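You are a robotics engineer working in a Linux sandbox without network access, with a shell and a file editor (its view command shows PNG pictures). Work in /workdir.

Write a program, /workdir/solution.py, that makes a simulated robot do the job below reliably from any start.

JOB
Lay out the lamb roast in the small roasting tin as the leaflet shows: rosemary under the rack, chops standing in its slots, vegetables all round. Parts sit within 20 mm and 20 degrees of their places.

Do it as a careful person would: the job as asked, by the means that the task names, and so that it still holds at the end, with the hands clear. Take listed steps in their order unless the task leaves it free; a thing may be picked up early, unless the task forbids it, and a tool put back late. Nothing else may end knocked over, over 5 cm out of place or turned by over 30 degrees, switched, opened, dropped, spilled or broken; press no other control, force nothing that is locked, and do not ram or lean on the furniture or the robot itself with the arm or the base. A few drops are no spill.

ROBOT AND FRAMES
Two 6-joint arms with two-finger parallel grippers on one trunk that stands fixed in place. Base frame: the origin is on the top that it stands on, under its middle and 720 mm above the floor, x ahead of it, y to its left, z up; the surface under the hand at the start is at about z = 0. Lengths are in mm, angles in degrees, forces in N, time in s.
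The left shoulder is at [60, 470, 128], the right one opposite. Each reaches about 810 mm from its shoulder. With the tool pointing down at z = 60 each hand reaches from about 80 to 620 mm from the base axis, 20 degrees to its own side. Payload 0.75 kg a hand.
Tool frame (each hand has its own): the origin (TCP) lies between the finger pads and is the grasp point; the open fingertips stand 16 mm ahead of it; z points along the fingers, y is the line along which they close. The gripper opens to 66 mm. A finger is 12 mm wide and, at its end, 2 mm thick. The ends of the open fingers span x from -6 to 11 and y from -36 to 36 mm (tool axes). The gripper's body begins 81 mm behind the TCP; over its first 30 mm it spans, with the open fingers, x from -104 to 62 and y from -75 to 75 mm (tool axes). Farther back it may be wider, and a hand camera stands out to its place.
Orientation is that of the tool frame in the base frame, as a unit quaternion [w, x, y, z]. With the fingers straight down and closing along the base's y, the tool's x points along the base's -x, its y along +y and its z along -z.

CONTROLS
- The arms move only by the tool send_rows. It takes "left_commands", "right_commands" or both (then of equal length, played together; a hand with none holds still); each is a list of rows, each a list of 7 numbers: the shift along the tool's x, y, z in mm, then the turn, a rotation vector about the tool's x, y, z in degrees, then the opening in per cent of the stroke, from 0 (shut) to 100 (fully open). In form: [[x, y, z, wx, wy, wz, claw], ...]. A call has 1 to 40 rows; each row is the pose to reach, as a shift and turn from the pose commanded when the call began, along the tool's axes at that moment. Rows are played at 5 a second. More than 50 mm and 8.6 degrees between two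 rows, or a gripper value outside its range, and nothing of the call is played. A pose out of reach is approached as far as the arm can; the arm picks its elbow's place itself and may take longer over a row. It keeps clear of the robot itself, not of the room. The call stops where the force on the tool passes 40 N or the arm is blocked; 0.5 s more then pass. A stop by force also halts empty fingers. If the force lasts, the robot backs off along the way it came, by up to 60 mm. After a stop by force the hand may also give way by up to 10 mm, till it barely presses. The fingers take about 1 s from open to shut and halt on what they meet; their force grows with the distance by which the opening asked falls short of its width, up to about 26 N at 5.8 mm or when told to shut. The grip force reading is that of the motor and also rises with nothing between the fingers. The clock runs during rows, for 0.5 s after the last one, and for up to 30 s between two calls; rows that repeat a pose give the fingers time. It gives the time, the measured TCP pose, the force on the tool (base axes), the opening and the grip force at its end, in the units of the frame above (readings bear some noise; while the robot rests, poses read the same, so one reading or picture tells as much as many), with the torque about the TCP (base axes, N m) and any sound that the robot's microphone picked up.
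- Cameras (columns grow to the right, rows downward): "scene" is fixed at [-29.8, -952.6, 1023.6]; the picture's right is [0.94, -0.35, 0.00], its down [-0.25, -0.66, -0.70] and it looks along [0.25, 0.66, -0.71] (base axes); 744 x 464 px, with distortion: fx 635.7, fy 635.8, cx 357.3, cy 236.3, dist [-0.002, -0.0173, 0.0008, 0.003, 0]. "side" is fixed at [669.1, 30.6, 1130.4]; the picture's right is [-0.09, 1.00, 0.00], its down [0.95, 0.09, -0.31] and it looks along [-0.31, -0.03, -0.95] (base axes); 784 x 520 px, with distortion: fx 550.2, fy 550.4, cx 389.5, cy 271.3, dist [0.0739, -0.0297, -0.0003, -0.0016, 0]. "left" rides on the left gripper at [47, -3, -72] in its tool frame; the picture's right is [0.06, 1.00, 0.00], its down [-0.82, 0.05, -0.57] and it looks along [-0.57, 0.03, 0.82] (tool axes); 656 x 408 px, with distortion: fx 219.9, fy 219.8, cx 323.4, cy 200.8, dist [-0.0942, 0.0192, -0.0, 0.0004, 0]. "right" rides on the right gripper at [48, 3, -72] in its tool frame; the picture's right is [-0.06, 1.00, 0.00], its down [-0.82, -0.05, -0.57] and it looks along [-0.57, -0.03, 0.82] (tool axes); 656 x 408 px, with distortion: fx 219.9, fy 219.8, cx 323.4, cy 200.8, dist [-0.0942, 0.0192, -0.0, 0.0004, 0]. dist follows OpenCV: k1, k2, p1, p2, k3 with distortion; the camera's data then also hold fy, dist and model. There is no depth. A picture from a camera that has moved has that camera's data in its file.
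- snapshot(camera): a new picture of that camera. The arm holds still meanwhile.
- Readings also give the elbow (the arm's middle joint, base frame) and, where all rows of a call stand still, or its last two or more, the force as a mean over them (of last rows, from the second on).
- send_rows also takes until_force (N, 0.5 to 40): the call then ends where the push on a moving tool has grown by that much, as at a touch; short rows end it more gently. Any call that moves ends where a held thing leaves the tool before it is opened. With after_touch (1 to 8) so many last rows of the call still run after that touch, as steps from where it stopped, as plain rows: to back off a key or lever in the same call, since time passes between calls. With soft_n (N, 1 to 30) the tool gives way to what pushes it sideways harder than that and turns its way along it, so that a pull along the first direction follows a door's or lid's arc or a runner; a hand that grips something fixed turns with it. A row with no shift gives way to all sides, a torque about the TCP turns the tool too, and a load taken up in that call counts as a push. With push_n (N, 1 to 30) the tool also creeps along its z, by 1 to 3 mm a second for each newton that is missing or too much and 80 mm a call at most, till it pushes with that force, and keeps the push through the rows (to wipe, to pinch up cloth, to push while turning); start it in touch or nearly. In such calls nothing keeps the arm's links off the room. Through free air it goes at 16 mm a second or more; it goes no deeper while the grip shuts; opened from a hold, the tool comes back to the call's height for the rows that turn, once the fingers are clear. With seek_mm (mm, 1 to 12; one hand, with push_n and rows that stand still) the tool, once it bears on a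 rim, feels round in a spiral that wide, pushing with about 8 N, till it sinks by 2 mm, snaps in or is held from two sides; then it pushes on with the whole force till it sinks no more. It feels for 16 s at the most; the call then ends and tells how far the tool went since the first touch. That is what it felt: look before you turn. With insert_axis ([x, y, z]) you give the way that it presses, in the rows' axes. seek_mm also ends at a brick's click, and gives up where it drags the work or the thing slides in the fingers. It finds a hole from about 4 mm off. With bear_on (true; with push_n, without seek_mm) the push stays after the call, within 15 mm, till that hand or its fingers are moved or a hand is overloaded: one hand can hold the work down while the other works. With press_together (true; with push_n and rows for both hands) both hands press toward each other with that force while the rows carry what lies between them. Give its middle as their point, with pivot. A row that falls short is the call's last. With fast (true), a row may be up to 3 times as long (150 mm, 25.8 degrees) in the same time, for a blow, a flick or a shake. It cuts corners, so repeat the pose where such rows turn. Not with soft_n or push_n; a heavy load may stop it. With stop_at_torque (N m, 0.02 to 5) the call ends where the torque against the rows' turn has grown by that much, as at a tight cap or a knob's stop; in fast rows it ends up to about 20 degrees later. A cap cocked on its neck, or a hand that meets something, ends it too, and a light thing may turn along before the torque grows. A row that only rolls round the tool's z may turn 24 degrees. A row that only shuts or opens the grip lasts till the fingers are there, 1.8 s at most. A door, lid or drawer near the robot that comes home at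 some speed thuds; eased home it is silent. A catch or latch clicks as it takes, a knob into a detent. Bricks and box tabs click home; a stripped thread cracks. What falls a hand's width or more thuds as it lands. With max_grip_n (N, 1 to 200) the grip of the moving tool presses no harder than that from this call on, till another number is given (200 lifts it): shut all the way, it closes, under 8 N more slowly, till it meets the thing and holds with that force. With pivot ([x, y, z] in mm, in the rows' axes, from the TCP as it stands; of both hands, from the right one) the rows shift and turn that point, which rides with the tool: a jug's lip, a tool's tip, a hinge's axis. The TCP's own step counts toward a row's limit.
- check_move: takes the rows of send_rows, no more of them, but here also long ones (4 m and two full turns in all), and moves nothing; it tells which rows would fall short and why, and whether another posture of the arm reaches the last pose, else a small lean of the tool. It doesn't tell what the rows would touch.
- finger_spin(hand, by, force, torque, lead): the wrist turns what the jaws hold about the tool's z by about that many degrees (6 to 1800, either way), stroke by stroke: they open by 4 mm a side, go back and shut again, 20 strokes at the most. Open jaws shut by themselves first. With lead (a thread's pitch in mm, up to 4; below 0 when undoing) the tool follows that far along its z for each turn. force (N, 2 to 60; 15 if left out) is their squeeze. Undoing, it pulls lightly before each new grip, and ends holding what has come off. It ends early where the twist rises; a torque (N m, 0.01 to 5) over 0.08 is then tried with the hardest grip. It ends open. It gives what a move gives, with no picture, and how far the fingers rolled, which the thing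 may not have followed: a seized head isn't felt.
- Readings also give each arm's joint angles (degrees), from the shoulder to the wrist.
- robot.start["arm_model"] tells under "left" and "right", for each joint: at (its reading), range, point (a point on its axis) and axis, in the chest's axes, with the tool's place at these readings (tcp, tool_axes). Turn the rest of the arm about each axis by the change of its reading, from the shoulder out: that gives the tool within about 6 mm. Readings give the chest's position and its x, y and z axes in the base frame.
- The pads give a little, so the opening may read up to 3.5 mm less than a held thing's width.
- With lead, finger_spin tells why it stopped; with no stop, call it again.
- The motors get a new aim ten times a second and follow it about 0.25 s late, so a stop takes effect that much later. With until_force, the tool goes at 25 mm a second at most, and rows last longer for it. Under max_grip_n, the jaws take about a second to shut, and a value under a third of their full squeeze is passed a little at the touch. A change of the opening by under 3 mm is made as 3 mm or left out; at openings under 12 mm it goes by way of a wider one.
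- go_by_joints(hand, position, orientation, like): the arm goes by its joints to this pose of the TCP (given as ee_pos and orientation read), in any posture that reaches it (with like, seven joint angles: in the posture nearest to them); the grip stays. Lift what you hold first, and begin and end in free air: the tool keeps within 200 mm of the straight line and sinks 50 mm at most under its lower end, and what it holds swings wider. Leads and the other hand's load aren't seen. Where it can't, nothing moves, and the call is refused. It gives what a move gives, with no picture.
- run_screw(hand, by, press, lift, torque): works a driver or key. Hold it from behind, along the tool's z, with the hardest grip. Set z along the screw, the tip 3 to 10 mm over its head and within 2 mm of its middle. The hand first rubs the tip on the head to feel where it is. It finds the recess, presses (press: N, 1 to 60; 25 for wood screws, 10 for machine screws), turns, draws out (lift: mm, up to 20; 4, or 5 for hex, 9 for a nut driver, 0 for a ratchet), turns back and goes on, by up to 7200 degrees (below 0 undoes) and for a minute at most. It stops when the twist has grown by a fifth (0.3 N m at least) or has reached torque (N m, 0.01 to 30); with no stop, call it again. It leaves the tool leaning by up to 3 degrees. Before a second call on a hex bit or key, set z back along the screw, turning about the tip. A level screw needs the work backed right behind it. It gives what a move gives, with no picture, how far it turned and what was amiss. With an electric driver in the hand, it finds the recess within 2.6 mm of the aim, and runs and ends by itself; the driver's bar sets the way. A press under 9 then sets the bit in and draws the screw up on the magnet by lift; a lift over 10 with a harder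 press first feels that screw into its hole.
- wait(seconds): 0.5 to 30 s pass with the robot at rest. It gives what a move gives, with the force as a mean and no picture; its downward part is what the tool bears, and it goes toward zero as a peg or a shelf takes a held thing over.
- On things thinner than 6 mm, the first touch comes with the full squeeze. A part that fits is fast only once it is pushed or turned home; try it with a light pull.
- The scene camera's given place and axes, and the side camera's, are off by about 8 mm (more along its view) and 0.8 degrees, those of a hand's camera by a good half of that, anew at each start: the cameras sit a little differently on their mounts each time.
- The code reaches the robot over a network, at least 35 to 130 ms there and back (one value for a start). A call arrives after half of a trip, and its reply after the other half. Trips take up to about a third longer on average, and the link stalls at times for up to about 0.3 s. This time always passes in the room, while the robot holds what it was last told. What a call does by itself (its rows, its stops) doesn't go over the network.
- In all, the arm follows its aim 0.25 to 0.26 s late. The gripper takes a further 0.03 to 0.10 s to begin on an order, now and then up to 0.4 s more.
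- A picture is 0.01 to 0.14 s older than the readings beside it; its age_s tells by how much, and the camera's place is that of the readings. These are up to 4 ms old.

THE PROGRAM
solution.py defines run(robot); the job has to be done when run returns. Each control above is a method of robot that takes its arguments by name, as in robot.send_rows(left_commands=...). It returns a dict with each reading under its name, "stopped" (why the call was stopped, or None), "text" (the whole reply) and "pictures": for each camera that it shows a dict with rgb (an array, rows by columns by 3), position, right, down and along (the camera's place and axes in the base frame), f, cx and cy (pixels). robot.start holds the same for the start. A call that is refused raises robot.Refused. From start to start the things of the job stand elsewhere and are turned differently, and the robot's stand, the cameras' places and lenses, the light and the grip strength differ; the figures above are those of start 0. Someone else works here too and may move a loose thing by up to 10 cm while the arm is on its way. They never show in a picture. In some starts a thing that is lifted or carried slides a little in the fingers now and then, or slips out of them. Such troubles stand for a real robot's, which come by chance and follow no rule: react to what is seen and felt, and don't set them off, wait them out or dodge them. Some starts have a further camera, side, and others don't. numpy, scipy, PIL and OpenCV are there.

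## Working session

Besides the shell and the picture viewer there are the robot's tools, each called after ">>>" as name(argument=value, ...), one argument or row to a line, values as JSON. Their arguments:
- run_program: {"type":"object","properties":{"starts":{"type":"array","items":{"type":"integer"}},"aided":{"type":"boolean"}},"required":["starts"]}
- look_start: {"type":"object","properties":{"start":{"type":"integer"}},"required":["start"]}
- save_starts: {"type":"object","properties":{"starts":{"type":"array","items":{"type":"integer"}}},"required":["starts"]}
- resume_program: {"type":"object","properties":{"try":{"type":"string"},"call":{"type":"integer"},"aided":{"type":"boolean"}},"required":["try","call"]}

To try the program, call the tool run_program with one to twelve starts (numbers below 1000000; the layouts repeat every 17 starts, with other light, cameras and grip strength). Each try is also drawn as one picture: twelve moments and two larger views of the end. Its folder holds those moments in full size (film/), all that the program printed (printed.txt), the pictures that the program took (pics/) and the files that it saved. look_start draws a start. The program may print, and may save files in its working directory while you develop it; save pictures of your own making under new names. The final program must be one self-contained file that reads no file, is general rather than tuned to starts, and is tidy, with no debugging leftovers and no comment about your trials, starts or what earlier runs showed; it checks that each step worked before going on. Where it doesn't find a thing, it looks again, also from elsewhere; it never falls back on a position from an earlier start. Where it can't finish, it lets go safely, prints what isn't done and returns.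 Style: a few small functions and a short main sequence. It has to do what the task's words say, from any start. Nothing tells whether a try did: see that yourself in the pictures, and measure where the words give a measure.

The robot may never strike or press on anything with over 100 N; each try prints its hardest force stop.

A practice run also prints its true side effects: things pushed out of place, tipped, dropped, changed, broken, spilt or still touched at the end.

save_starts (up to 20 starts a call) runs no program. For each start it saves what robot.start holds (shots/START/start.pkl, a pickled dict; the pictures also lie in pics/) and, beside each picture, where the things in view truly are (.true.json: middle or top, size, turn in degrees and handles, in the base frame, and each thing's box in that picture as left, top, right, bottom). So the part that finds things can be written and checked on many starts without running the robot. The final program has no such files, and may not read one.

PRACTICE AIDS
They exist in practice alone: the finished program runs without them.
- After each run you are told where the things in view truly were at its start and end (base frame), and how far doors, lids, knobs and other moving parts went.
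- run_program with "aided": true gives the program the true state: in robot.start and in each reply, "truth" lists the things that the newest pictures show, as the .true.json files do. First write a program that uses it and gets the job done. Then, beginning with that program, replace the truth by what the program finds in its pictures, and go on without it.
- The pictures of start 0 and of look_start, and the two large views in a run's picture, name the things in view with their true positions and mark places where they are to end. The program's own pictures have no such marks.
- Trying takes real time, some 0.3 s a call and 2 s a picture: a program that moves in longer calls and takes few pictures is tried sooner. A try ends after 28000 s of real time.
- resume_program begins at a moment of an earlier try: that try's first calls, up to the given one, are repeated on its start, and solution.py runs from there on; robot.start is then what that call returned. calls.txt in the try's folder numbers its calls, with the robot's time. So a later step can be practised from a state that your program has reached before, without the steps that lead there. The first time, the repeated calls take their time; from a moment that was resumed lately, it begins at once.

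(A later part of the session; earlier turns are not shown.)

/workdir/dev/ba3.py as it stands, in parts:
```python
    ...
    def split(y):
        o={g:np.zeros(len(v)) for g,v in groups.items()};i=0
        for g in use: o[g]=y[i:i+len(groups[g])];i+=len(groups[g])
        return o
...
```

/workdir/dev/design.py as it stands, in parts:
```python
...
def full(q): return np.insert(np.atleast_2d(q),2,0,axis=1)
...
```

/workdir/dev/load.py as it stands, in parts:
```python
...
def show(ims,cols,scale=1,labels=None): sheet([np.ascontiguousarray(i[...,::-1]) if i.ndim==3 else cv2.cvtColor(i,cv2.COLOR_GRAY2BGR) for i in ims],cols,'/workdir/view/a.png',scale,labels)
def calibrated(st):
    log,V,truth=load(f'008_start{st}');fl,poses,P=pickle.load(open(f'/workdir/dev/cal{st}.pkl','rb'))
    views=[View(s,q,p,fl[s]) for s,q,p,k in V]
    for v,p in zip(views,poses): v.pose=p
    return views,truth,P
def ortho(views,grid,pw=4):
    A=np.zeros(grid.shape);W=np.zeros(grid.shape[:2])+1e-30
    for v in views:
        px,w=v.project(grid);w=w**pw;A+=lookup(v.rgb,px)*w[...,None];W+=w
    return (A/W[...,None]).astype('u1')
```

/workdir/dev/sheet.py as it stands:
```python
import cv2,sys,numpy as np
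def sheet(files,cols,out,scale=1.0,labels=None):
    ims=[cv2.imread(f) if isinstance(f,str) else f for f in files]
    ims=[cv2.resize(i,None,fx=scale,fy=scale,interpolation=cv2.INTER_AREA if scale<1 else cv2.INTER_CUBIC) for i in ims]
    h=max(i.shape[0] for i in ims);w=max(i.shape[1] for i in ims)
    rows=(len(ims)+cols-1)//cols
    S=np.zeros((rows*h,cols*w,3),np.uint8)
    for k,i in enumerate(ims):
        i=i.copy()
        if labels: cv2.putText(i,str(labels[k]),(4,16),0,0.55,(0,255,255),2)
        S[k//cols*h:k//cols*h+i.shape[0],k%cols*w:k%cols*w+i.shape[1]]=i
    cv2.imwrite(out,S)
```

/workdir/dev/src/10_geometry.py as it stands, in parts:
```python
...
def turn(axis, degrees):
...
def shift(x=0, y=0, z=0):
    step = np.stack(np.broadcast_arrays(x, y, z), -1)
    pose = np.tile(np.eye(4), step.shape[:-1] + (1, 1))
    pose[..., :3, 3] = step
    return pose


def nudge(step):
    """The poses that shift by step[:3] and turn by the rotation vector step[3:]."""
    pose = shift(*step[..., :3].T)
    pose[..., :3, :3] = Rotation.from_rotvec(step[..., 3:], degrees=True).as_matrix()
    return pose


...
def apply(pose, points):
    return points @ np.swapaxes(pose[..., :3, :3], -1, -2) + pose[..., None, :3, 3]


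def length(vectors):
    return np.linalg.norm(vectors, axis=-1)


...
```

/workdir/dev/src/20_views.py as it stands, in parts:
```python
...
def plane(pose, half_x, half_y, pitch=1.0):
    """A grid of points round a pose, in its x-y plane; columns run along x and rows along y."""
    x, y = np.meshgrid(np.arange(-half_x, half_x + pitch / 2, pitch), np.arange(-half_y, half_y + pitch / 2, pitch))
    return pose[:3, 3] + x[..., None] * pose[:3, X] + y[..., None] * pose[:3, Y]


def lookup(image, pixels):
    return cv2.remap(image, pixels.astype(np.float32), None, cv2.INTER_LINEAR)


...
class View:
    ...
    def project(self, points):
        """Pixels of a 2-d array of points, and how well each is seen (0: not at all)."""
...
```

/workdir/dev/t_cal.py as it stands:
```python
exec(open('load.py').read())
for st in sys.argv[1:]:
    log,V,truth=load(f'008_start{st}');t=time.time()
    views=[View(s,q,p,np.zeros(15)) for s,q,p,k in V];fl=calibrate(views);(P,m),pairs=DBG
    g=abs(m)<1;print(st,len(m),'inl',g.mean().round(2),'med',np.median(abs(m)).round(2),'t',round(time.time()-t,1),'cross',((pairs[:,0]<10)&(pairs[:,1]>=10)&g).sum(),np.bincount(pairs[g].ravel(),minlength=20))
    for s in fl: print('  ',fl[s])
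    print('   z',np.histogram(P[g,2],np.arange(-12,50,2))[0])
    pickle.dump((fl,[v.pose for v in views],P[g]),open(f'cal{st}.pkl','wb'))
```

```bash
cd /workdir/dev; for s in 26 27 28 29 30 31 32 33; do ln -s 009_start$s ../runs/008_start$((s-17)); done
python t_cal.py 9 10 11 12 > c1.txt & python t_cal.py 13 14 15 16 > c2.txt; wait; grep inl c1.txt c2.txt | cut -c1-60
cat > t.py <<'E'
exec(open('load.py').read())
ims=[]
for st in range(17):
    views,truth,P=calibrated(st);tin=[t for t in truth if 'tin' in t['name']][0]['centre']
    g=plane(shift(365,tin[1]-255,25)@turn(Z,-90)@turn(X,180),340,275,1.6);im=ortho(views,g,8);ims.append(im)
show(ims,4,1,list(range(17)))
E
python t.py
```

```text
c1.txt:9 1333 inl 0.88 med 0.15 t 6.1 cross 298 [ 92 391   6
c1.txt:10 1953 inl 0.88 med 0.12 t 7.5 cross 487 [215 412  6
c1.txt:11 1604 inl 0.84 med 0.19 t 8.5 cross 297 [177 302   
c1.txt:12 1718 inl 0.87 med 0.13 t 7.7 cross 388 [220 412  6
c2.txt:13 1528 inl 0.91 med 0.13 t 7.4 cross 314 [245 376  5
c2.txt:14 1563 inl 0.86 med 0.16 t 8.0 cross 337 [166 343  2
c2.txt:15 1123 inl 0.85 med 0.16 t 6.9 cross 147 [124 221 12
c2.txt:16 1341 inl 0.83 med 0.19 t 7.0 cross 264 [144 285  1
```

View /workdir/view/a.png

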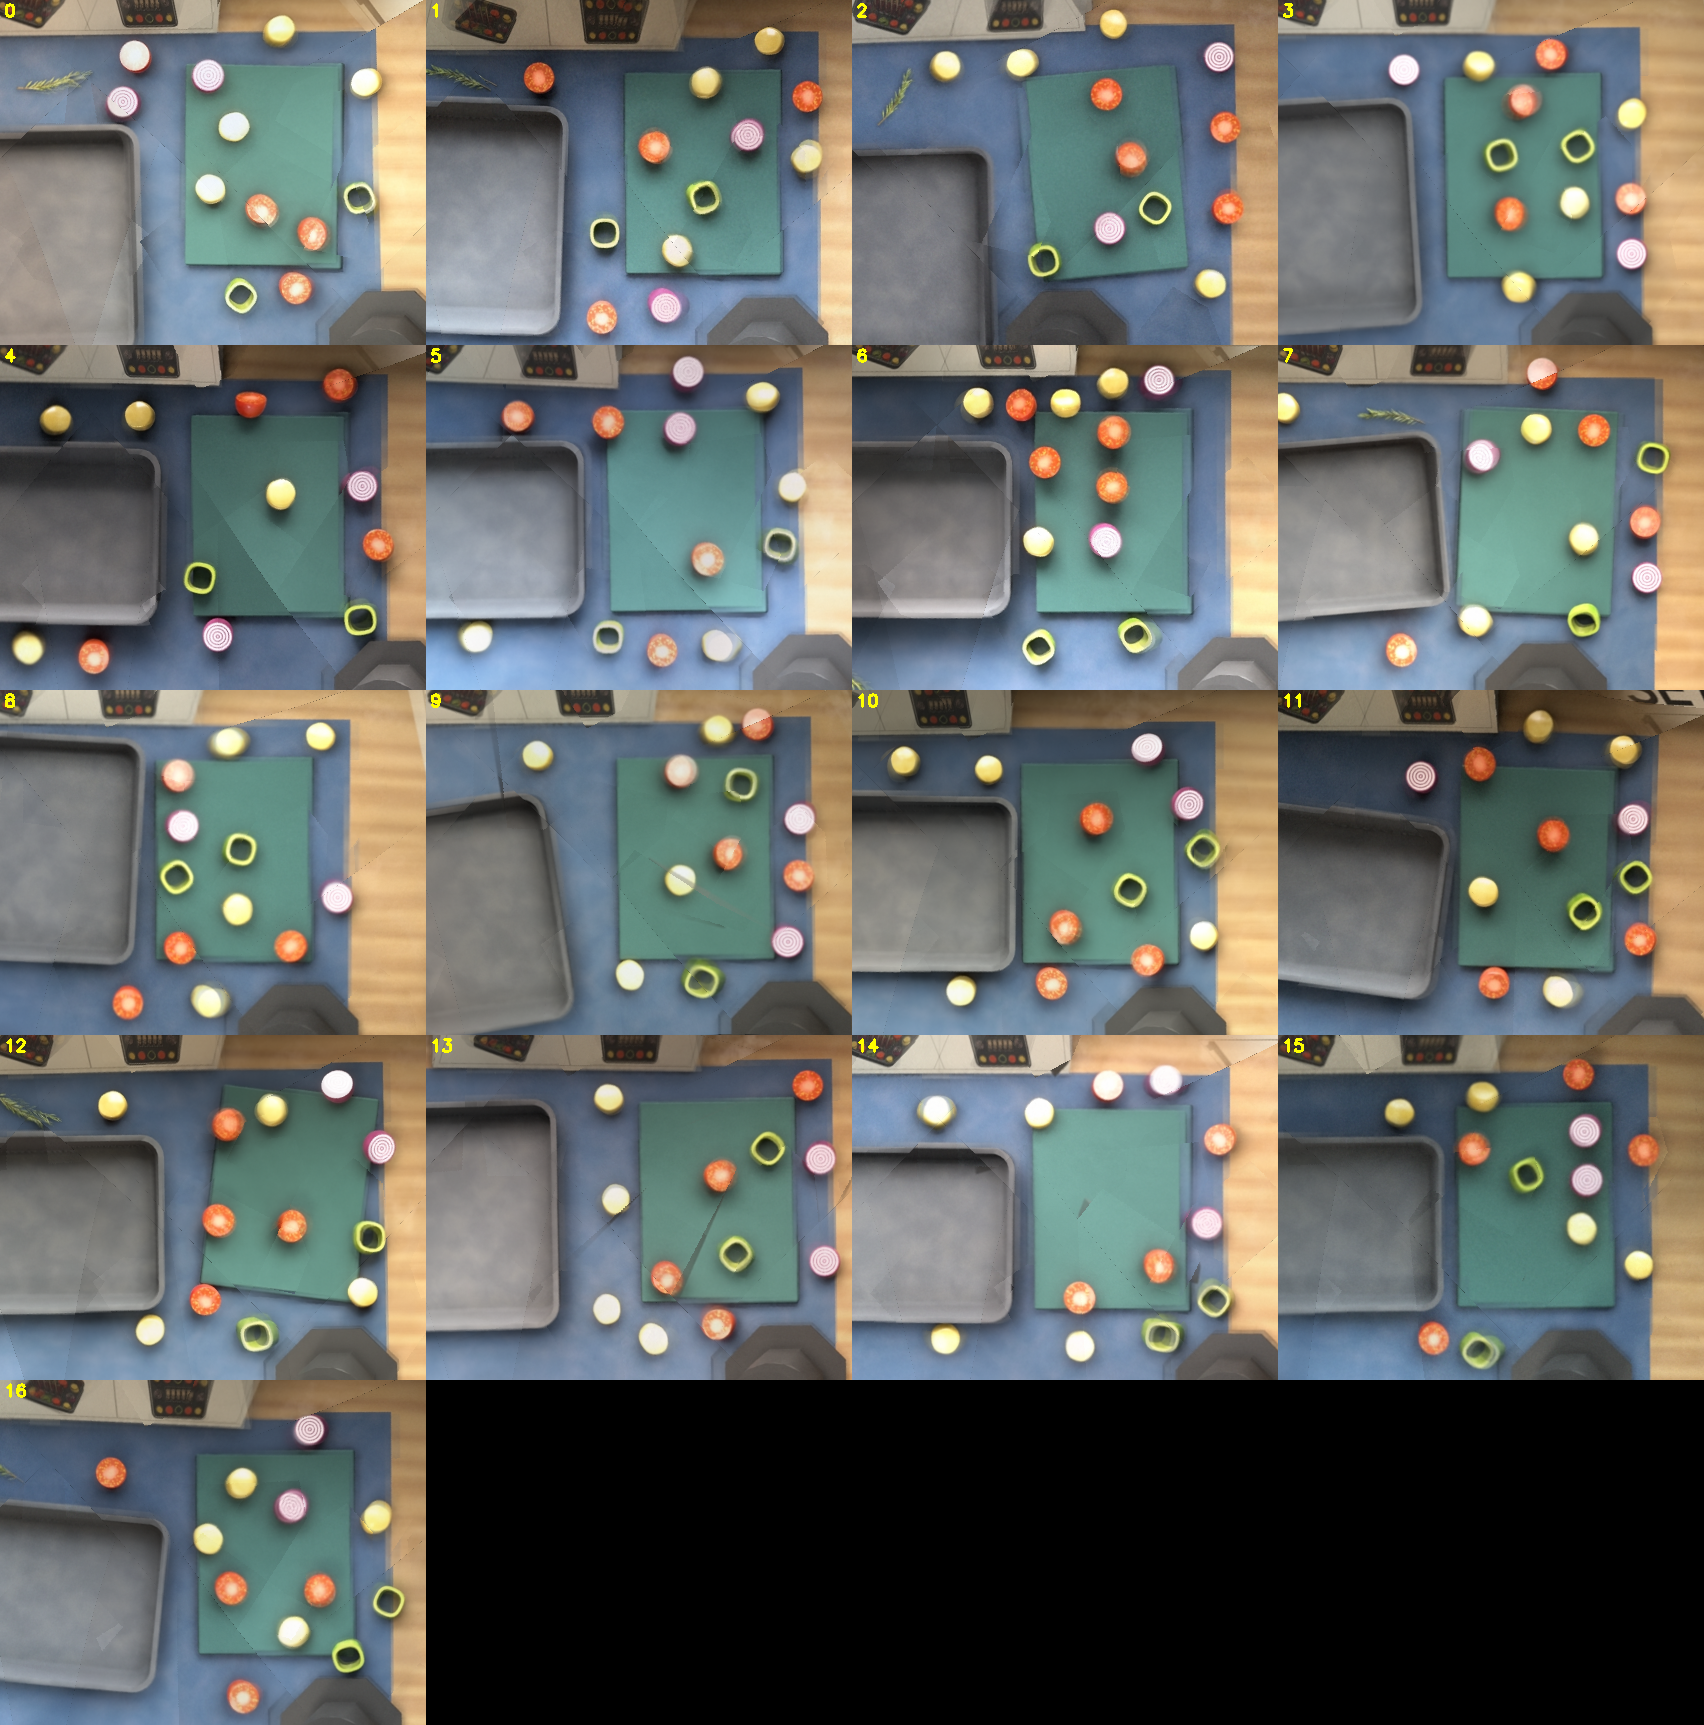

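```bash
cd /workdir/dev; cat >> load.py <<'E'
def crop(v,c,half=42,pitch=.4):
    c=np.array(c,float);w=c-v.pose[:3,3];w/=length(w);r=np.cross(w,[0,0,1.]);r/=length(r);P=shift(*c);P[:3,:3]=np.c_[r,np.cross(w,r),w]
    g=plane(P,half,half,pitch);px,q=v.project(g);return cv2.remap(v.rgb,px.astype('f4'),None,cv2.INTER_CUBIC),P,np.degrees(np.arccos(-w[2]))
def best(views,c,n):
    q=np.array([v.project(np.array([[c]],float))[1][0,0] for v in views]);return [views[i] for i in np.argsort(-q)[:n] if q[i]>0]
E
cat > t.py <<'E'
exec(open('load.py').read())
ims=[];lab=[]
for st,c in ((4,(545,-243,22)),(6,(535,-129,17)),(6,(540,-198,20)),(11,(181,-210,17)),(10,(560,-528,20)),(4,(225,-165,20)),(0,(555,-115,14))):
    views,truth,P=calibrated(st);b=best(views,c,7)
    for k in range(7):
        if k<len(b): im,_,a=crop(b[k],c);ims.append(im);lab.append(f'{st} {a:.0f}')
        else: ims.append(ims[-1]*0);lab.append('')
show(ims,7,1,lab)
E
python t.py
```

```text
(no output)
```

View /workdir/view/a.png

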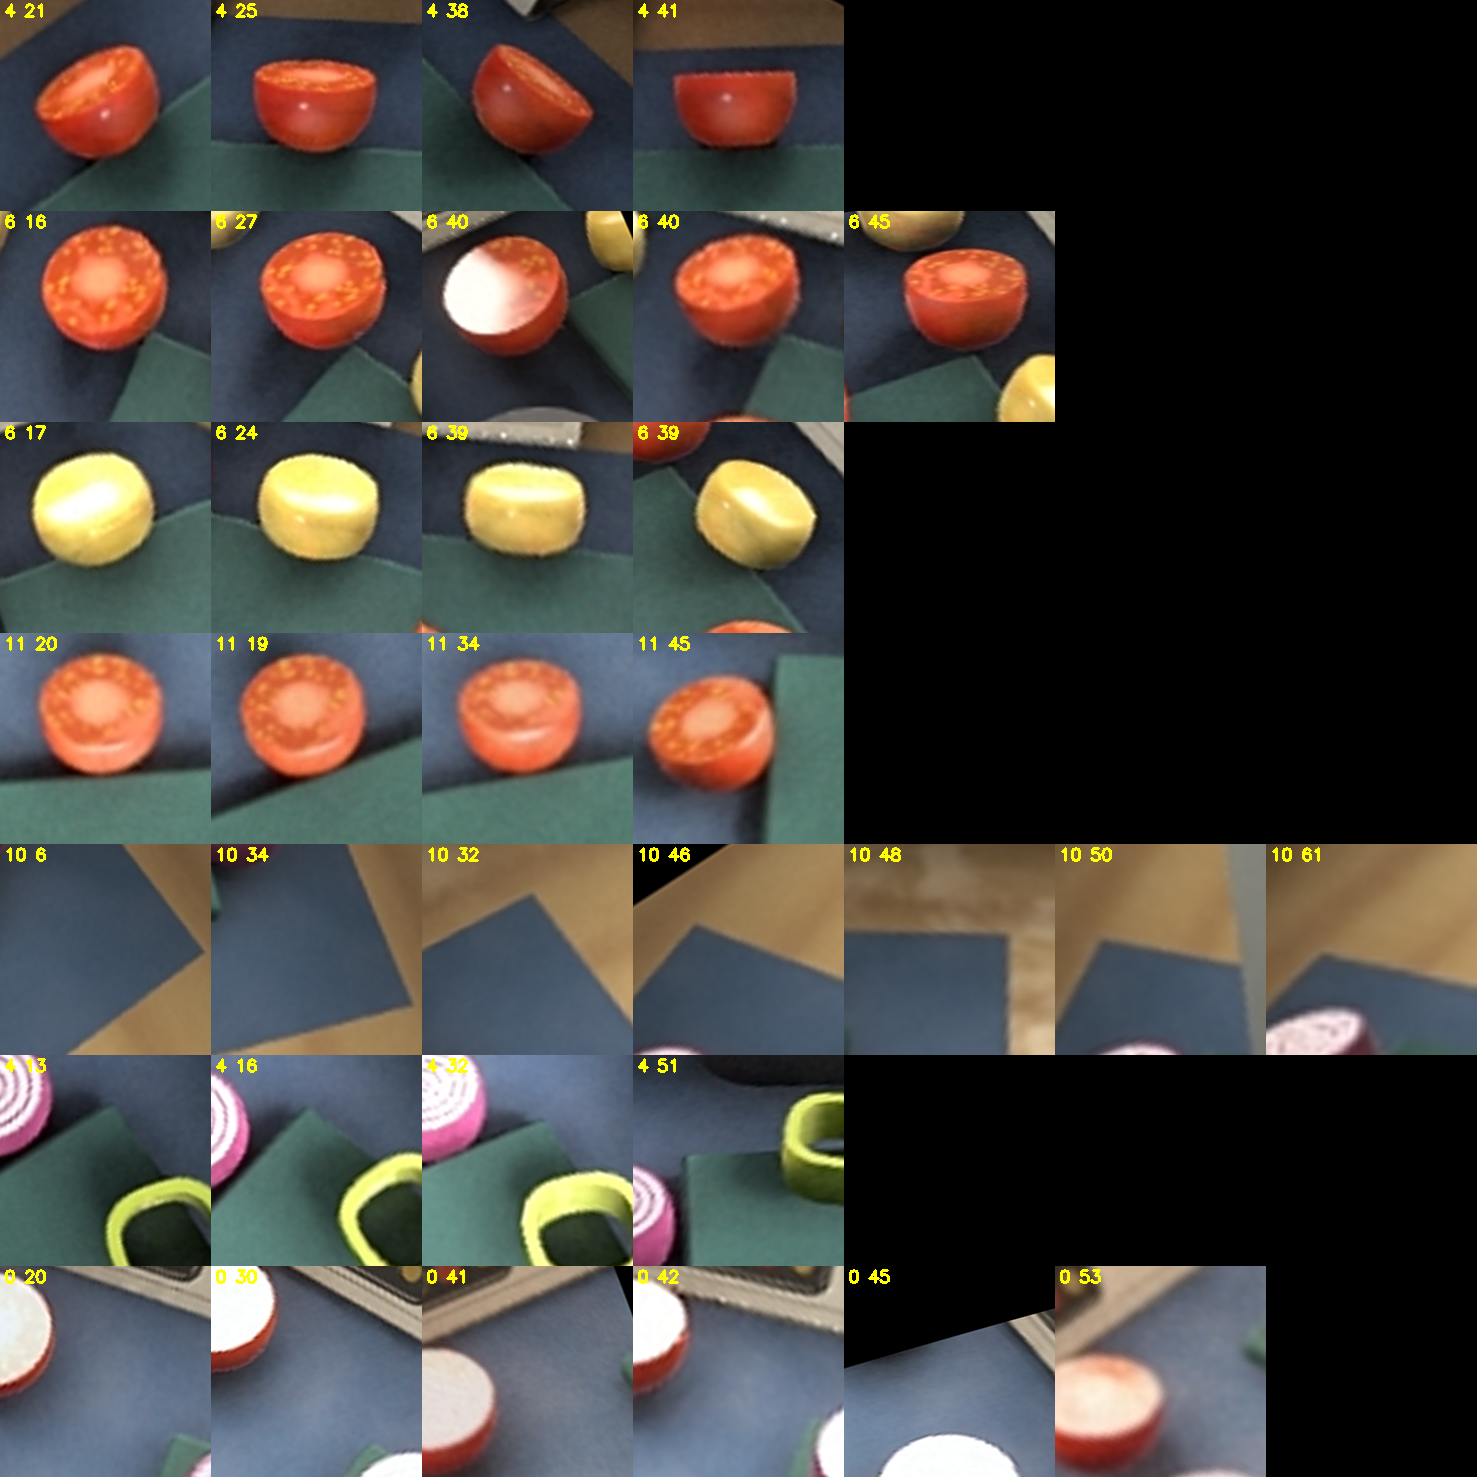

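```bash
cd /workdir/dev
cat > src/30_parts.py <<'E'
# ---------------------------------------------------------------- the parts' shapes

def line(corners, step=4):
    """Evenly spaced points along a polyline, each with its direction: (n, 2, 3)."""
    corners = np.array(corners, float)
    way = np.r_[0, np.cumsum(length(np.diff(corners, axis=0)))]
    marks = np.linspace(0, way[-1], int(way[-1] / step) + 2)
    ends = np.stack([np.interp(marks, way, axis) for axis in corners.T], -1)
    pieces = np.diff(ends, axis=0)
    return np.stack([ends[:-1] + pieces / 2, pieces / length(pieces)[:, None]], 1)


def ring(half_x, half_y, radius, z, step=4):
    """A level rectangle with rounded corners; a circle where the radius equals the half sizes."""
    angles = np.radians(np.arange(2.5, 366, 5))
    way = np.c_[np.cos(angles), np.sin(angles)]
    return line(np.c_[np.sign(way) * [half_x - radius, half_y - radius] + radius * way, np.full(len(way), z)], step)


def lathe(profile, step=6):
    return np.concatenate([ring(r, r, r, z, step)[:, 0] for r, z in profile])


def at_x(x, outline, step=4):
    return line([(x, y, z) for y, z in outline], step)


@dataclass(eq=False)
class Kind:
    """A kind of part, in a frame under its middle as it is to stand."""
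    name: str
    edges: np.ndarray                       # sharp edges and wires
    body: np.ndarray                        # points on its surface
    level: float                            # height of its clearest outline as it lies
    symmetry: int                           # equal turns about z that leave it looking the same
    hue: tuple = None                       # its hue and by how much that may differ
    coloured: np.ndarray = None             # points that have that hue
    convex: bool = False                    # known by its silhouette too
    rests: list = field(default_factory=lambda: [np.eye(4)])


def tin_kind():
    edges = np.r_[ring(170, 130, 32, 44, 10), ring(161.5, 121.5, 24, 45, 10)]
    walls = [ring(155 + k, 115 + k, 18 + k, z) for k, z in ((0, 4), (1.5, 14), (3, 24), (5, 34), (6.5, 44), (15, 44))]
    return Kind("tin", edges, np.concatenate(walls)[:, 0], 45, 2)


def rack_kind():
    arch = [(-38, 22), (-38, 50), (-32, 56), (32, 56), (38, 50), (38, 22)]
    wires = [at_x(x, wire, 6) for x in np.linspace(-77.5, 77.5, 6)
             for wire in (arch, [(-38, 39), (38, 39)], [(-38, 20), (38, 20)])]
    wires += [line([(-77.5, y, 22.5), (77.5, y, 22.5)], 6) for y in (-38, -17, 0, 17, 38)]
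    return Kind("rack", np.concatenate(wires), np.concatenate(wires)[:, 0], 22, 2)


def chop_kind():
    meat = [(-15, 62), (-18, 68), (-24, 53), (-28, 33), (-27, 5), (-23, 0), (22, 0), (27, 2), (28, 9), (23, 11),
            (20, 27), (13, 37), (-2, 48), (-11, 58)]
    fat = [(29, 9), (28, 23), (21, 36), (7, 48), (-3, 58), (-13, 69)]
    bone = np.array([(-19, 68), (-16, 83), (-11, 98), (-6, 108), (-3, 115)])
    sides = [at_x(0, bone + offset) for offset in ((-4.3, 1.3), (4.3, -1.3))]
    edges = np.concatenate([at_x(-11, meat), at_x(-11, fat)] + sides)
    body = [at_x(x, meat[1:8] + fat) for x in (-11, -4, 4, 11)] + sides + [at_x(x, bone) for x in (-4.5, 4.5)]
    red = at_x(-11, [(-20, 50), (-22, 6), (18, 6), (13, 26), (-12, 45), (-8, 15), (5, 18)], 8)[:, 0]
    lying = shift(-58, 0, 11) @ turn(Y, 90)
    return Kind("chop", edges, np.concatenate(body)[:, 0], 22, 1, (355, 14), red, rests=[lying])


def sprig_kind():
    stalk = line([(-55, 4, 4), (-35, -1, 4), (-5, -6, 4), (25, -2, 4), (52, 6, 4)])
    needles = [np.stack([stalk[6:, 0] + [0, 5 * side, 1], stalk[6:, 1] @ turn(Z, -35 * side)[:3, :3]], 1) for side in (-1, 1)]
    body = np.concatenate([stalk[:, 0]] + [stalk[6:, 0] + [0, y, 4] for y in (-8, 8)])
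    return Kind("sprig", np.concatenate([stalk[:5]] * 2 + needles), body, 5, 1, (85, 30), stalk[5:, 0])


def round_kind(name, profile, hue, cut):
    body = lathe(profile)
    return Kind(name, ring(cut, cut, cut, profile[-1][1], 6), body, profile[-1][1], 24, hue, body[::3] * [.85, .85, 1], True)


def pepper_kind():
    outer, inner = ring(24, 24, 15, 22), ring(18.5, 18.5, 10, 22)
    body = np.concatenate([ring(24, 24, 15, z, 6)[:, 0] for z in (0, 7, 15, 22)])
    return Kind("pepper", np.r_[outer, inner], body, 22, 4, (76, 14), ring(21, 21, 12, 22, 6)[:, 0], True)


BOWL = [(13, 0), (18.5, 4), (22, 10), (23.5, 18), (24, 28)]
TIN, RACK, CHOP, SPRIG, PEPPER = tin_kind(), rack_kind(), chop_kind(), sprig_kind(), pepper_kind()
POTATO = round_kind("potato", [(20, 0), (22.3, 5), (23, 12), (22.3, 19), (20, 24)], (51, 10), 20)
TOMATO = round_kind("tomato", BOWL, (13, 11), 24)
ONION = round_kind("onion", BOWL, (325, 20), 24)
COUNTS = {TIN: 1, RACK: 1, CHOP: 5, SPRIG: 2, POTATO: 4, TOMATO: 4, PEPPER: 2, ONION: 2}


E
cat > src/40_finding.py <<'E'
# ---------------------------------------------------------------- finding the parts

def edge_field(image, pitch):
    """Edge strength (0 to 1) as a complex number whose phase is twice the angle across the edge."""
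    soft = cv2.GaussianBlur(np.sqrt(image.astype(np.float32)), (0, 0), max(0.6, 0.5 / pitch))
    slope = (cv2.Sobel(soft, -1, 1, 0) + 1j * cv2.Sobel(soft, -1, 0, 1)) / (8 * pitch)
    energy = (np.abs(slope) ** 2).sum(-1).astype(np.float32)
    doubled = (slope ** 2).sum(-1) / (0.6 * energy + cv2.GaussianBlur(energy, (0, 0), 3 / pitch) + 0.02)
    return np.dstack([doubled.real, doubled.imag]).astype(np.float32)


def hue_match(image, hue):
    """How well (0 to 1) each pixel has a kind's hue."""
    if hue is None:
        return np.zeros(image.shape[:2], np.float32)
    hsv = cv2.cvtColor(image.astype(np.float32), cv2.COLOR_RGB2HSV)
    off = (hsv[..., 0] - hue[0] + 180) % 360 - 180
    return np.exp(-(off / hue[1]) ** 4) * np.clip(hsv[..., 1] / 0.2 - 0.4, 0, 1)


def across(directions):
    """The edge field's value that an edge along each 2-d direction gives."""
    x, y = directions[..., 0], directions[..., 1]
    return np.stack([y * y - x * x, -2 * x * y], -1) / (x * x + y * y + 1e-6)[..., None]


def seeds(kind, views, centre, half_x, half_y, count, pitch=2.0):
    """The likeliest poses of a kind in a region, by matching its outline to the views seen from above."""
    found = []
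    for support in (0,) if kind in (TIN, RACK) else (0, 12):
        grid = plane(shift(*centre[:2], support + kind.level), half_x, half_y, pitch)
        total, weights = np.zeros(grid.shape, np.float32), np.full(grid.shape[:2], 0.02, np.float32)
        for view in views:
            pixels, quality = view.project(grid)
            image = lookup(view.rgb, pixels)
            quality = ndimage.minimum_filter(quality, 3) ** 2
            total += np.dstack([edge_field(image, pitch), hue_match(image, kind.hue)]) * quality[..., None]
            weights += quality
        layers = cv2.split(cv2.GaussianBlur(total / weights[..., None], (0, 0), 1))
        size = length(kind.body - kind.body.mean(0)).max()
        yaws = np.arange(0, 360 / kind.symmetry, 15 if kind.symmetry > 4 else 350 / size)
        poses = np.concatenate([turn(Z, yaws) @ rest for rest in kind.rests])
        scores = np.array([sum(cv2.filter2D(layer, -1, stamp, borderType=cv2.BORDER_CONSTANT)
                               for layer, stamp in zip(layers, template(kind, pose, pitch))) for pose in poses])
        best, which = scores.max(0), scores.argmax(0)
        peaks = np.argwhere(best == ndimage.maximum_filter(best, 11))
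        found += [(best[i, j], shift(*grid[i, j, :2], support) @ poses[which[i, j]]) for i, j in peaks if best[i, j] > 0.03]
    chosen = []
    for score, pose in sorted(found, key=lambda pair: -pair[0]):
        if len(chosen) < count and all(length(pose[:2, 3] - other[:2, 3]) > 20 for _, other in chosen):
            chosen.append((score, pose))
    return chosen


def template(kind, pose, pitch):
    """What a kind's outline and colour look like from above: three filter kernels."""
    points, directions = apply(pose, kind.edges[:, 0]), kind.edges[:, 1] @ pose[:3, :3].T
    level = np.abs(points[:, Z] - kind.level) < 12
    reach = int(length(points[:, :2]).max() / pitch) + 3
    stamps = np.zeros((2 * reach + 1, 2 * reach + 1, 3), np.float32)

    def cells(spots):
        return tuple(np.round(spots[:, 1::-1] / pitch).astype(int).T + reach)

    np.add.at(stamps[..., :2], cells(points[level]), across(directions[level]) / level.sum())
    if kind.hue:
        np.add.at(stamps[..., 2], cells(apply(pose, kind.coloured)), 0.3 / len(kind.coloured))
    return cv2.split(stamps)


class Closeup:
    """A view's picture of one part, as a camera aimed straight at it would take it."""

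    def __init__(self, view, kind, middle, radius):
        self.pitch = max(0.7, radius / 130)
        sight = middle - view.pose[:3, 3]
        self.distance = length(sight)
        aim = shift(*middle)
        aim[:3, :3] = Rotation.align_vectors([sight], [[0, 0, 1]])[0].as_matrix()
        self.to_camera, self.radius = np.linalg.inv(aim), radius
        pixels, quality = view.project(plane(aim, radius, radius, self.pitch))
        self.image = lookup(view.rgb, pixels)
        seen = ndimage.minimum_filter(quality > 0, 5)
        self.weight = np.minimum(300 / self.distance, 2) ** 2
        self.layers = np.dstack([edge_field(self.image, self.pitch), hue_match(self.image, kind.hue), seen]) * seen[..., None]
        self.layers = self.layers.astype(np.float32)

    def pixels(self, poses, points):
        local = apply((self.to_camera @ poses).astype(np.float32), points.astype(np.float32))
        return (local[..., :2] / (1 + local[..., 2:] / self.distance) + self.radius) / self.pitch

    def judge(self, kind, poses, blur):
        """For each pose: mean edge agreement, mean hue match and the share that is in view."""
        layers = cv2.GaussianBlur(self.layers, (0, 0), blur / self.pitch)
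        spots = self.pixels(poses, kind.edges[:, 0])
        wanted = across(self.pixels(poses, kind.edges.sum(1)) - spots)
        if kind.convex:
            angles = np.linspace(0, 2 * np.pi, 32, endpoint=False)
            ways = np.c_[np.cos(angles), np.sin(angles)].astype(np.float32)
            body = self.pixels(poses, kind.body)
            outmost = (ways @ body.transpose(0, 2, 1)).argmax(-1)
            spots = np.concatenate([spots, np.take_along_axis(body, outmost[..., None], 1)], 1)
            wanted = np.concatenate([wanted, np.broadcast_to(-across(ways), (len(poses), 32, 2))], 1)
        values = lookup(layers, spots)
        colour = lookup(layers, self.pixels(poses, kind.coloured))[..., 2].mean(1) if kind.hue else np.zeros(len(poses))
        return np.stack([(values[..., :2] * wanted).sum(-1).mean(1), colour, values[..., 3].mean(1)])


def fit(kind, pose, views, spread):
    """Adjust a pose within a spread (shifts and turns in base axes) till the outline suits the views.

    Returns the pose, its edge agreement and its hue match.
    """
    middle = apply(pose, kind.body).mean(0)
    radius = length(kind.body - kind.body.mean(0)).max() + 3 * spread[0] + 5
    quality = [view.project(apply(pose, kind.body)[None])[1].mean() for view in views]
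    closeups = [Closeup(views[k], kind, middle, radius) for k in np.argsort(quality)[::-1][:6] if quality[k] > 0.03]
    if not closeups:
        return pose, 0, 0
    spread, random = np.array(spread, float), np.random.default_rng(0)
    mean, scatter = np.zeros(6), np.eye(6)
    for blur in np.geomspace(max(1.5, spread[0] / 1.5), 0.7, 12):
        tries = np.r_[[mean], random.multivariate_normal(mean, scatter, 160)]
        poses = shift(*middle) @ nudge(tries * spread) @ shift(*-middle) @ pose
        edges, colour, seen = sum(closeup.weight * closeup.judge(kind, poses, blur) for closeup in closeups)
        score = (edges + 0.1 * colour) / (seen[0] + 1e-6) - 0.002 * (tries ** 2).sum(1)
        elite = tries[np.argsort(score)[-16:]]
        mean, scatter = elite.mean(0), 0.75 * np.cov(elite.T) + 0.25 * scatter
    return poses[0], edges[0] / (seen[0] + 1e-6), colour[0] / (seen[0] + 1e-6)


E
cat >> load.py <<'E'
def overlay(kind,pose,views,n=2,size=200):
    out=[];mid=apply(pose,kind.body).mean(0);r=length(kind.body-kind.body.mean(0)).max()+10
    q=[v.project(apply(pose,kind.body)[None])[1].mean() for v in views]
    for k in np.argsort(q)[::-1][:n]:
        c=Closeup(views[k],kind,mid,r);s=size/c.image.shape[0];im=cv2.resize(c.image,(size,size),interpolation=cv2.INTER_CUBIC)
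        P=c.pixels(pose,kind.edges[:,0])
        for p in P: cv2.circle(im,tuple(int(round(a)) for a in ((p+.5)*s-.5)*4),3,(0,255,255),-1,shift=2)
        if kind.convex: cv2.polylines(im,[cv2.convexHull((((c.pixels(pose,kind.body)+.5)*s-.5)*4).round().astype('i4'))],True,(255,0,255),1,shift=2)
        out.append(im)
    return out
def yaw(p): return np.degrees(np.arctan2(p[1,0],p[0,0]))
def tilt(p): return np.degrees(np.arccos(np.clip(p[2,2],-1,1)))
E
cat > t.py <<'E'
exec(open('load.py').read())
ims=[];lab=[]
views,truth,P=calibrated(int(sys.argv[1]))
for kind,n in COUNTS.items():
    t=time.time();S=seeds(kind,views,(345,-70),345,760,n+2);t1=time.time()
    for s,p in S:
        p2,e,c=fit(kind,p,views,[4,4,5,15,15,8] if kind.convex else [4,4,4,0,0,4] if kind is not TIN else [3,3,3,0,0,1.5])
        print(kind.name,'%.2f %.2f %.2f'%(s,e,c),p2[:3,3],round(yaw(p2)),round(tilt(p2)));ims+=overlay(kind,p2,views,1);lab.append('%.2f %.2f'%(e,c))
    print('t',round(t1-t,1),round(time.time()-t1,1))
show(ims,8,1,lab)
E
python t.py 4
```

```text
tin 0.41 0.49 0.00 [346.4  68.6   0.9] 89 0
tin 0.25 0.22 0.00 [272.3  69.8   0.6] 88 0
tin 0.24 0.22 0.00 [318.9 412.4  -2.5] 90 0
t 3.5 0.8
rack 0.14 0.25 0.00 [558.8 375.8  -0.9] 103 0
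rack 0.11 0.09 0.00 [252.1 366.2  -4.5] 96 0
rack 0.11 0.17 0.00 [539.6 371.7  -2.9] 103 0
t 1.7 1.2
chop 0.77 0.59 1.18 [318.5 419.6  25.2] -86 90
chop 0.75 0.60 0.99 [236.1 447.4  24.5] 95 90
chop 0.72 0.58 0.93 [323.3 458.8  24.6] 93 90
chop 0.70 0.55 0.93 [411.8 466.5  24.4] 96 90
chop 0.69 0.53 0.90 [239.1 412.9  25.5] -84 90
chop 0.49 0.21 1.04 [252.  482.8   8.4] -126 90
chop 0.49 0.25 0.83 [247.4 370.4  24.5] 132 90
t 7.8 1.6
sprig 0.35 0.22 0.52 [ 168.6 -414.5   -1.6] -30 0
sprig 0.33 0.23 0.60 [389.2 370.2  12.8] -85 0
sprig 0.33 0.22 0.60 [443.1 374.   14.6] -84 0
sprig 0.32 0.20 0.29 [443.  407.7  12.6] -98 0
t 6.3 0.7
potato 0.69 0.59 0.60 [522.1  65.7   3.4] 0 7
potato 0.68 0.67 0.67 [530.3 -61.7   1.9] -3 4
potato 0.67 0.63 0.63 [148.5 112.2   0.9] -1 10
potato 0.64 0.65 0.72 [ 402.2 -290.8   12.3] 10 3
potato 0.51 0.50 0.06 [ 261.1 -161.5   11.8] 1 15
potato 0.44 0.48 0.02 [ 195.2 -410.8    3.2] 2 18
t 2.6 0.7
tomato 0.87 0.79 0.94 [ 576.7 -384.2   -0.1] 6 1
tomato 0.78 0.79 0.77 [140.7   7.9   0.5] 0 2
tomato 0.74 0.62 0.89 [ 321.6 -445.9   -0.9] -2 1
tomato 0.66 0.47 0.77 [ 556.2 -240.8    3.3] -3 19
tomato 0.56 0.69 0.00 [ 400.8 -291.9    2.9] 3 7
tomato 0.55 0.70 0.00 [151.8 113.4  -7.8] -3 3
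t 2.5 0.8
pepper 0.68 0.55 0.66 [ 268.4 -162.3    8.8] 77 3
pepper 0.64 0.50 0.71 [ 200.8 -413.6    1.1] 8 10
pepper 0.44 0.39 0.02 [151.8 114.3  -3.6] 81 2
pepper 0.42 0.37 0.00 [526.9 -59.4  -1.8] 86 4
t 2.9 0.6
onion 0.60 0.68 0.36 [ 173.6 -189.6   -6.7] -1 2
onion 0.58 0.79 0.00 [ 576.6 -384.2   -0.1] 5 1
onion 0.56 0.79 0.00 [140.7   7.9   0.5] 0 2
onion 0.56 0.69 0.00 [ 400.8 -291.9    2.9] 3 7
t 1.8 0.5
```

View /workdir/view/a.png

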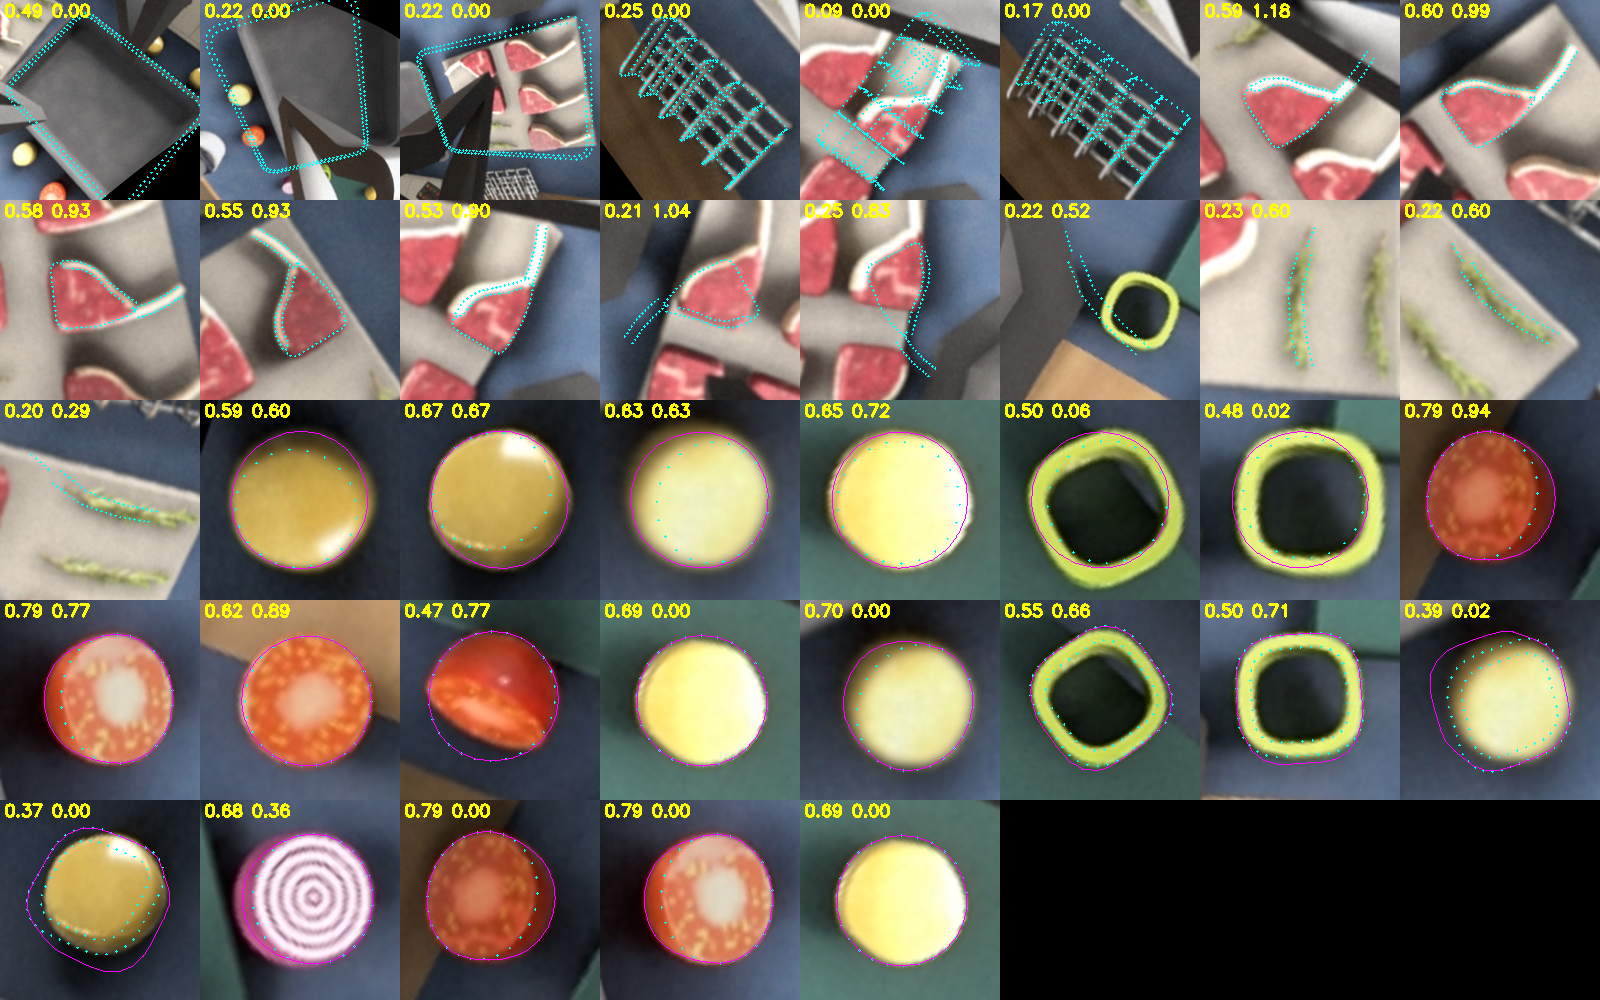

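```bash
cd /workdir/dev
cat > t.py <<'E'
exec(open('load.py').read())
ims=[];lab=[]
for st in (4,6,10,11):
    views,truth,P=calibrated(st)
    for kind in (ONION,PEPPER):
      s,p=seeds(kind,views,(345,-270),345,460,1)[0];p,e,c=fit(kind,p,views,[4,4,5,5,5,8]);c=p[:3,3]+[0,0,14];print(st,kind.name,p[:3,3])
      R=[crop(v,c,36,.36) for v in views if v.project(np.array([[c]]))[1][0,0]>0 or (lookup(CLEAR,v.project(np.array([[c]]))[0])[0,0]>0 and length(v.pose[:3,3]-c)<620)]
      R=sorted(R,key=lambda r:r[2]);R=R[:1]+R[-3:]
      for im,_,a in R:
        for k in range(0,200,25): im[k,::5]=255;im[::5,k]=255
        ims.append(im);lab.append(f'{st} {a:.0f}')
show(ims,8,1,lab)
# tin rim profiles
for st in (0,3,4,6,10,12):
    views,truth,P=calibrated(st);s,p=seeds(TIN,views,(300,-70),300,400,1)[0];best_=[]
    for hx in (166,168,170):
      for hy in (124,126,128,130):
        for w in (6,8):
          k=Kind('tin',np.r_[ring(hx,hy,30,44,10),ring(hx-w,hy-w,30-w,45,10)],TIN.body,45,2);q,e,c=fit(k,p,views,[3,3,3,0,0,1.5]);best_.append((round(e,3),hx,hy,w,q[:3,3].round(1).tolist()))
    print(st,[t['centre'] for t in truth if 'tin' in t['name']][:1],sorted(best_)[::-1][:3])
E
python t.py
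```

```text
4 onion [ 173.6 -189.5   -6.8]
4 pepper [ 268.  -162.2    8.8]
6 onion [ 452.2 -162.6   12.9]
6 pepper [ 171.8 -310.7   -2.8]
10 onion [ 433.3 -359.2   10.6]
10 pepper [ 320.3 -415.3    9. ]
11 onion [ 314.7 -195.7   -0.5]
11 pepper [ 286.4 -355.1    8.9]
0 [[254.0, 62.0, 23.0]] [(np.float64(0.416), 170, 130, 8, [233.5, 70.3, -7.0]), (np.float64(0.412), 166, 130, 6, [235.6, 69.1, -3.9]), (np.float64(0.41), 168, 130, 6, [235.2, 69.2, -6.1])]
3 [[298.0, -58.0, 23.0]] [(np.float64(0.418), 170, 130, 8, [296.1, -64.0, 2.2]), (np.float64(0.415), 170, 128, 6, [295.3, -59.0, 2.3]), (np.float64(0.407), 168, 130, 8, [296.0, -64.2, 4.9])]
4 [[337.0, 73.0, 23.0]] [(np.float64(0.499), 170, 128, 8, [347.9, 68.8, 1.4]), (np.float64(0.494), 170, 126, 8, [349.6, 69.0, 1.9]), (np.float64(0.489), 170, 124, 8, [351.1, 68.9, 2.7])]
6 [[340.0, 60.0, 23.0]] [(np.float64(0.542), 170, 128, 8, [356.2, 56.6, 1.7]), (np.float64(0.522), 168, 128, 8, [356.4, 54.7, 1.2]), (np.float64(0.521), 170, 124, 8, [359.0, 57.8, 4.0])]
10 [[336.0, -57.0, 23.0]] [(np.float64(0.484), 170, 130, 8, [339.1, -60.0, 0.8]), (np.float64(0.484), 166, 128, 8, [341.7, -64.7, -0.8]), (np.float64(0.483), 170, 128, 8, [341.4, -60.2, 0.4])]
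12 [[342.0, -24.0, 23.0]] [(np.float64(0.451), 170, 128, 8, [347.9, -15.4, 2.0]), (np.float64(0.445), 170, 130, 8, [347.2, -15.6, 0.4]), (np.float64(0.442), 168, 128, 8, [347.9, -13.4, 2.0])]
```

View /workdir/view/a.png

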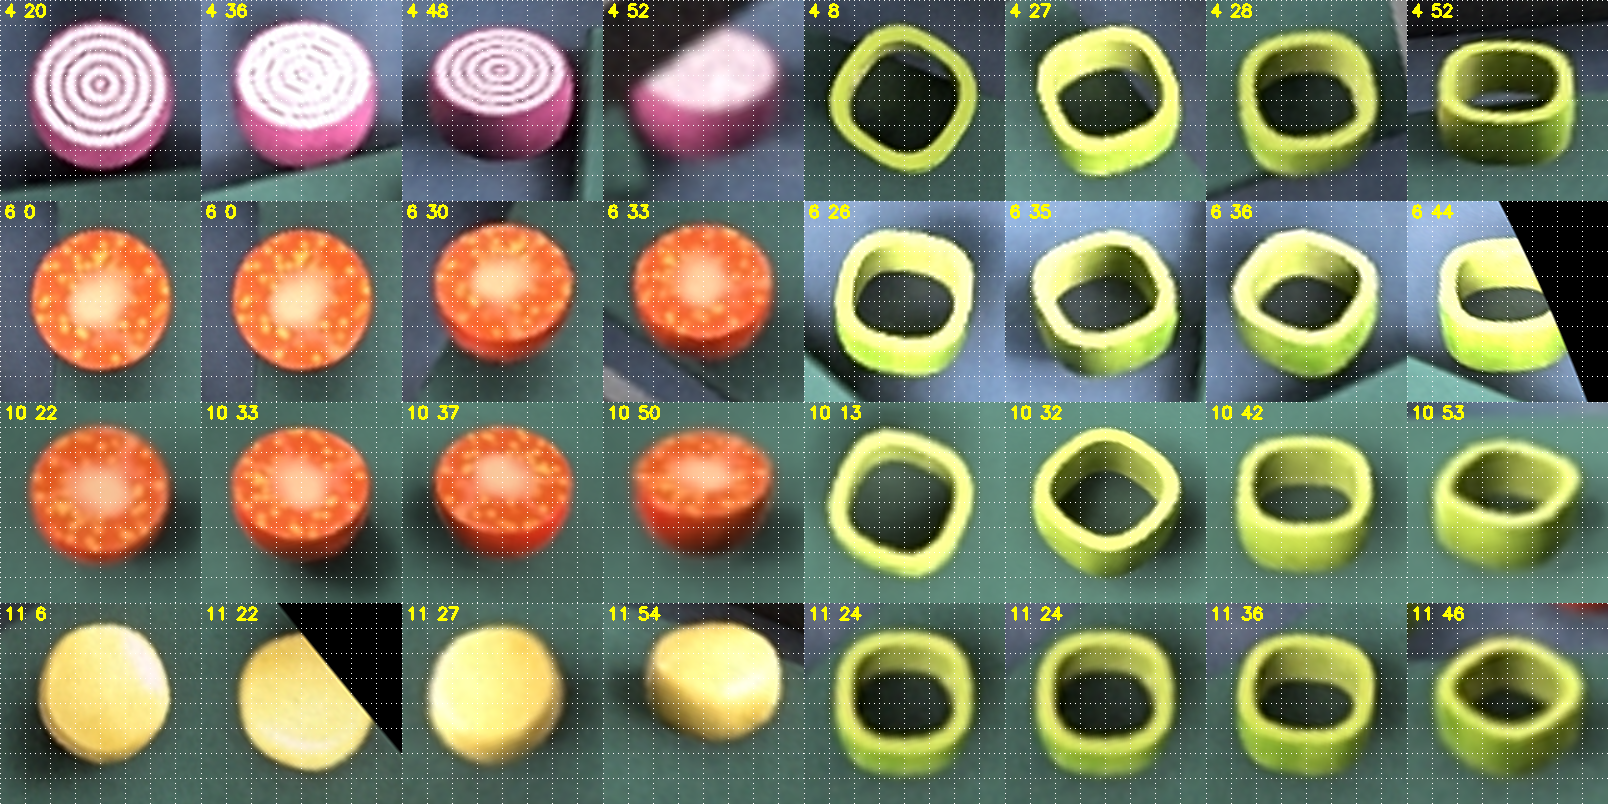

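```bash
cd /workdir/dev; cat > t.py <<'E'
exec(open('load.py').read())
ims=[];lab=[]
for st in (0,6,12):
    views,truth,P=calibrated(st);t=[t for t in truth if 'tin' in t['name']][0];print(t if st==0 else '')
    s,p=seeds(TIN,views,(300,-70),300,400,1)[0];print(p[:3,3],yaw(p))
    T=shift(*t['centre'][:2],45)@turn(Z,yaw(p));g=plane(T,200,160,.8)
    q=[v.project(g[::10,::10])[1].mean() for v in views]
    for vs in [views]+[[views[k]] for k in np.argsort(q)[::-1][:2]]:
        im=ortho(vs,g,4)
        for a in ring(170,130,32,0,8)[:,0]: cv2.circle(im,(int((a[0]+200)/.8),int((a[1]+160)/.8)),1,(255,255,0),-1)
        ims.append(im)
show(ims,3,1)
E
python t.py
```

```text
{'name': 'small roasting tin', 'centre': [254.0, 62.0, 23.0], 'size': [340.0, 260.0, 45.0], 'yaw': 0.0, 'tilt': 0, 'foot_top_z': [0.0, 45.0]}
[236.  70.   0.] 0.0

[356.  56.   0.] 90.35138089750153

[348. -16.   0.] 90.35138089750153
```

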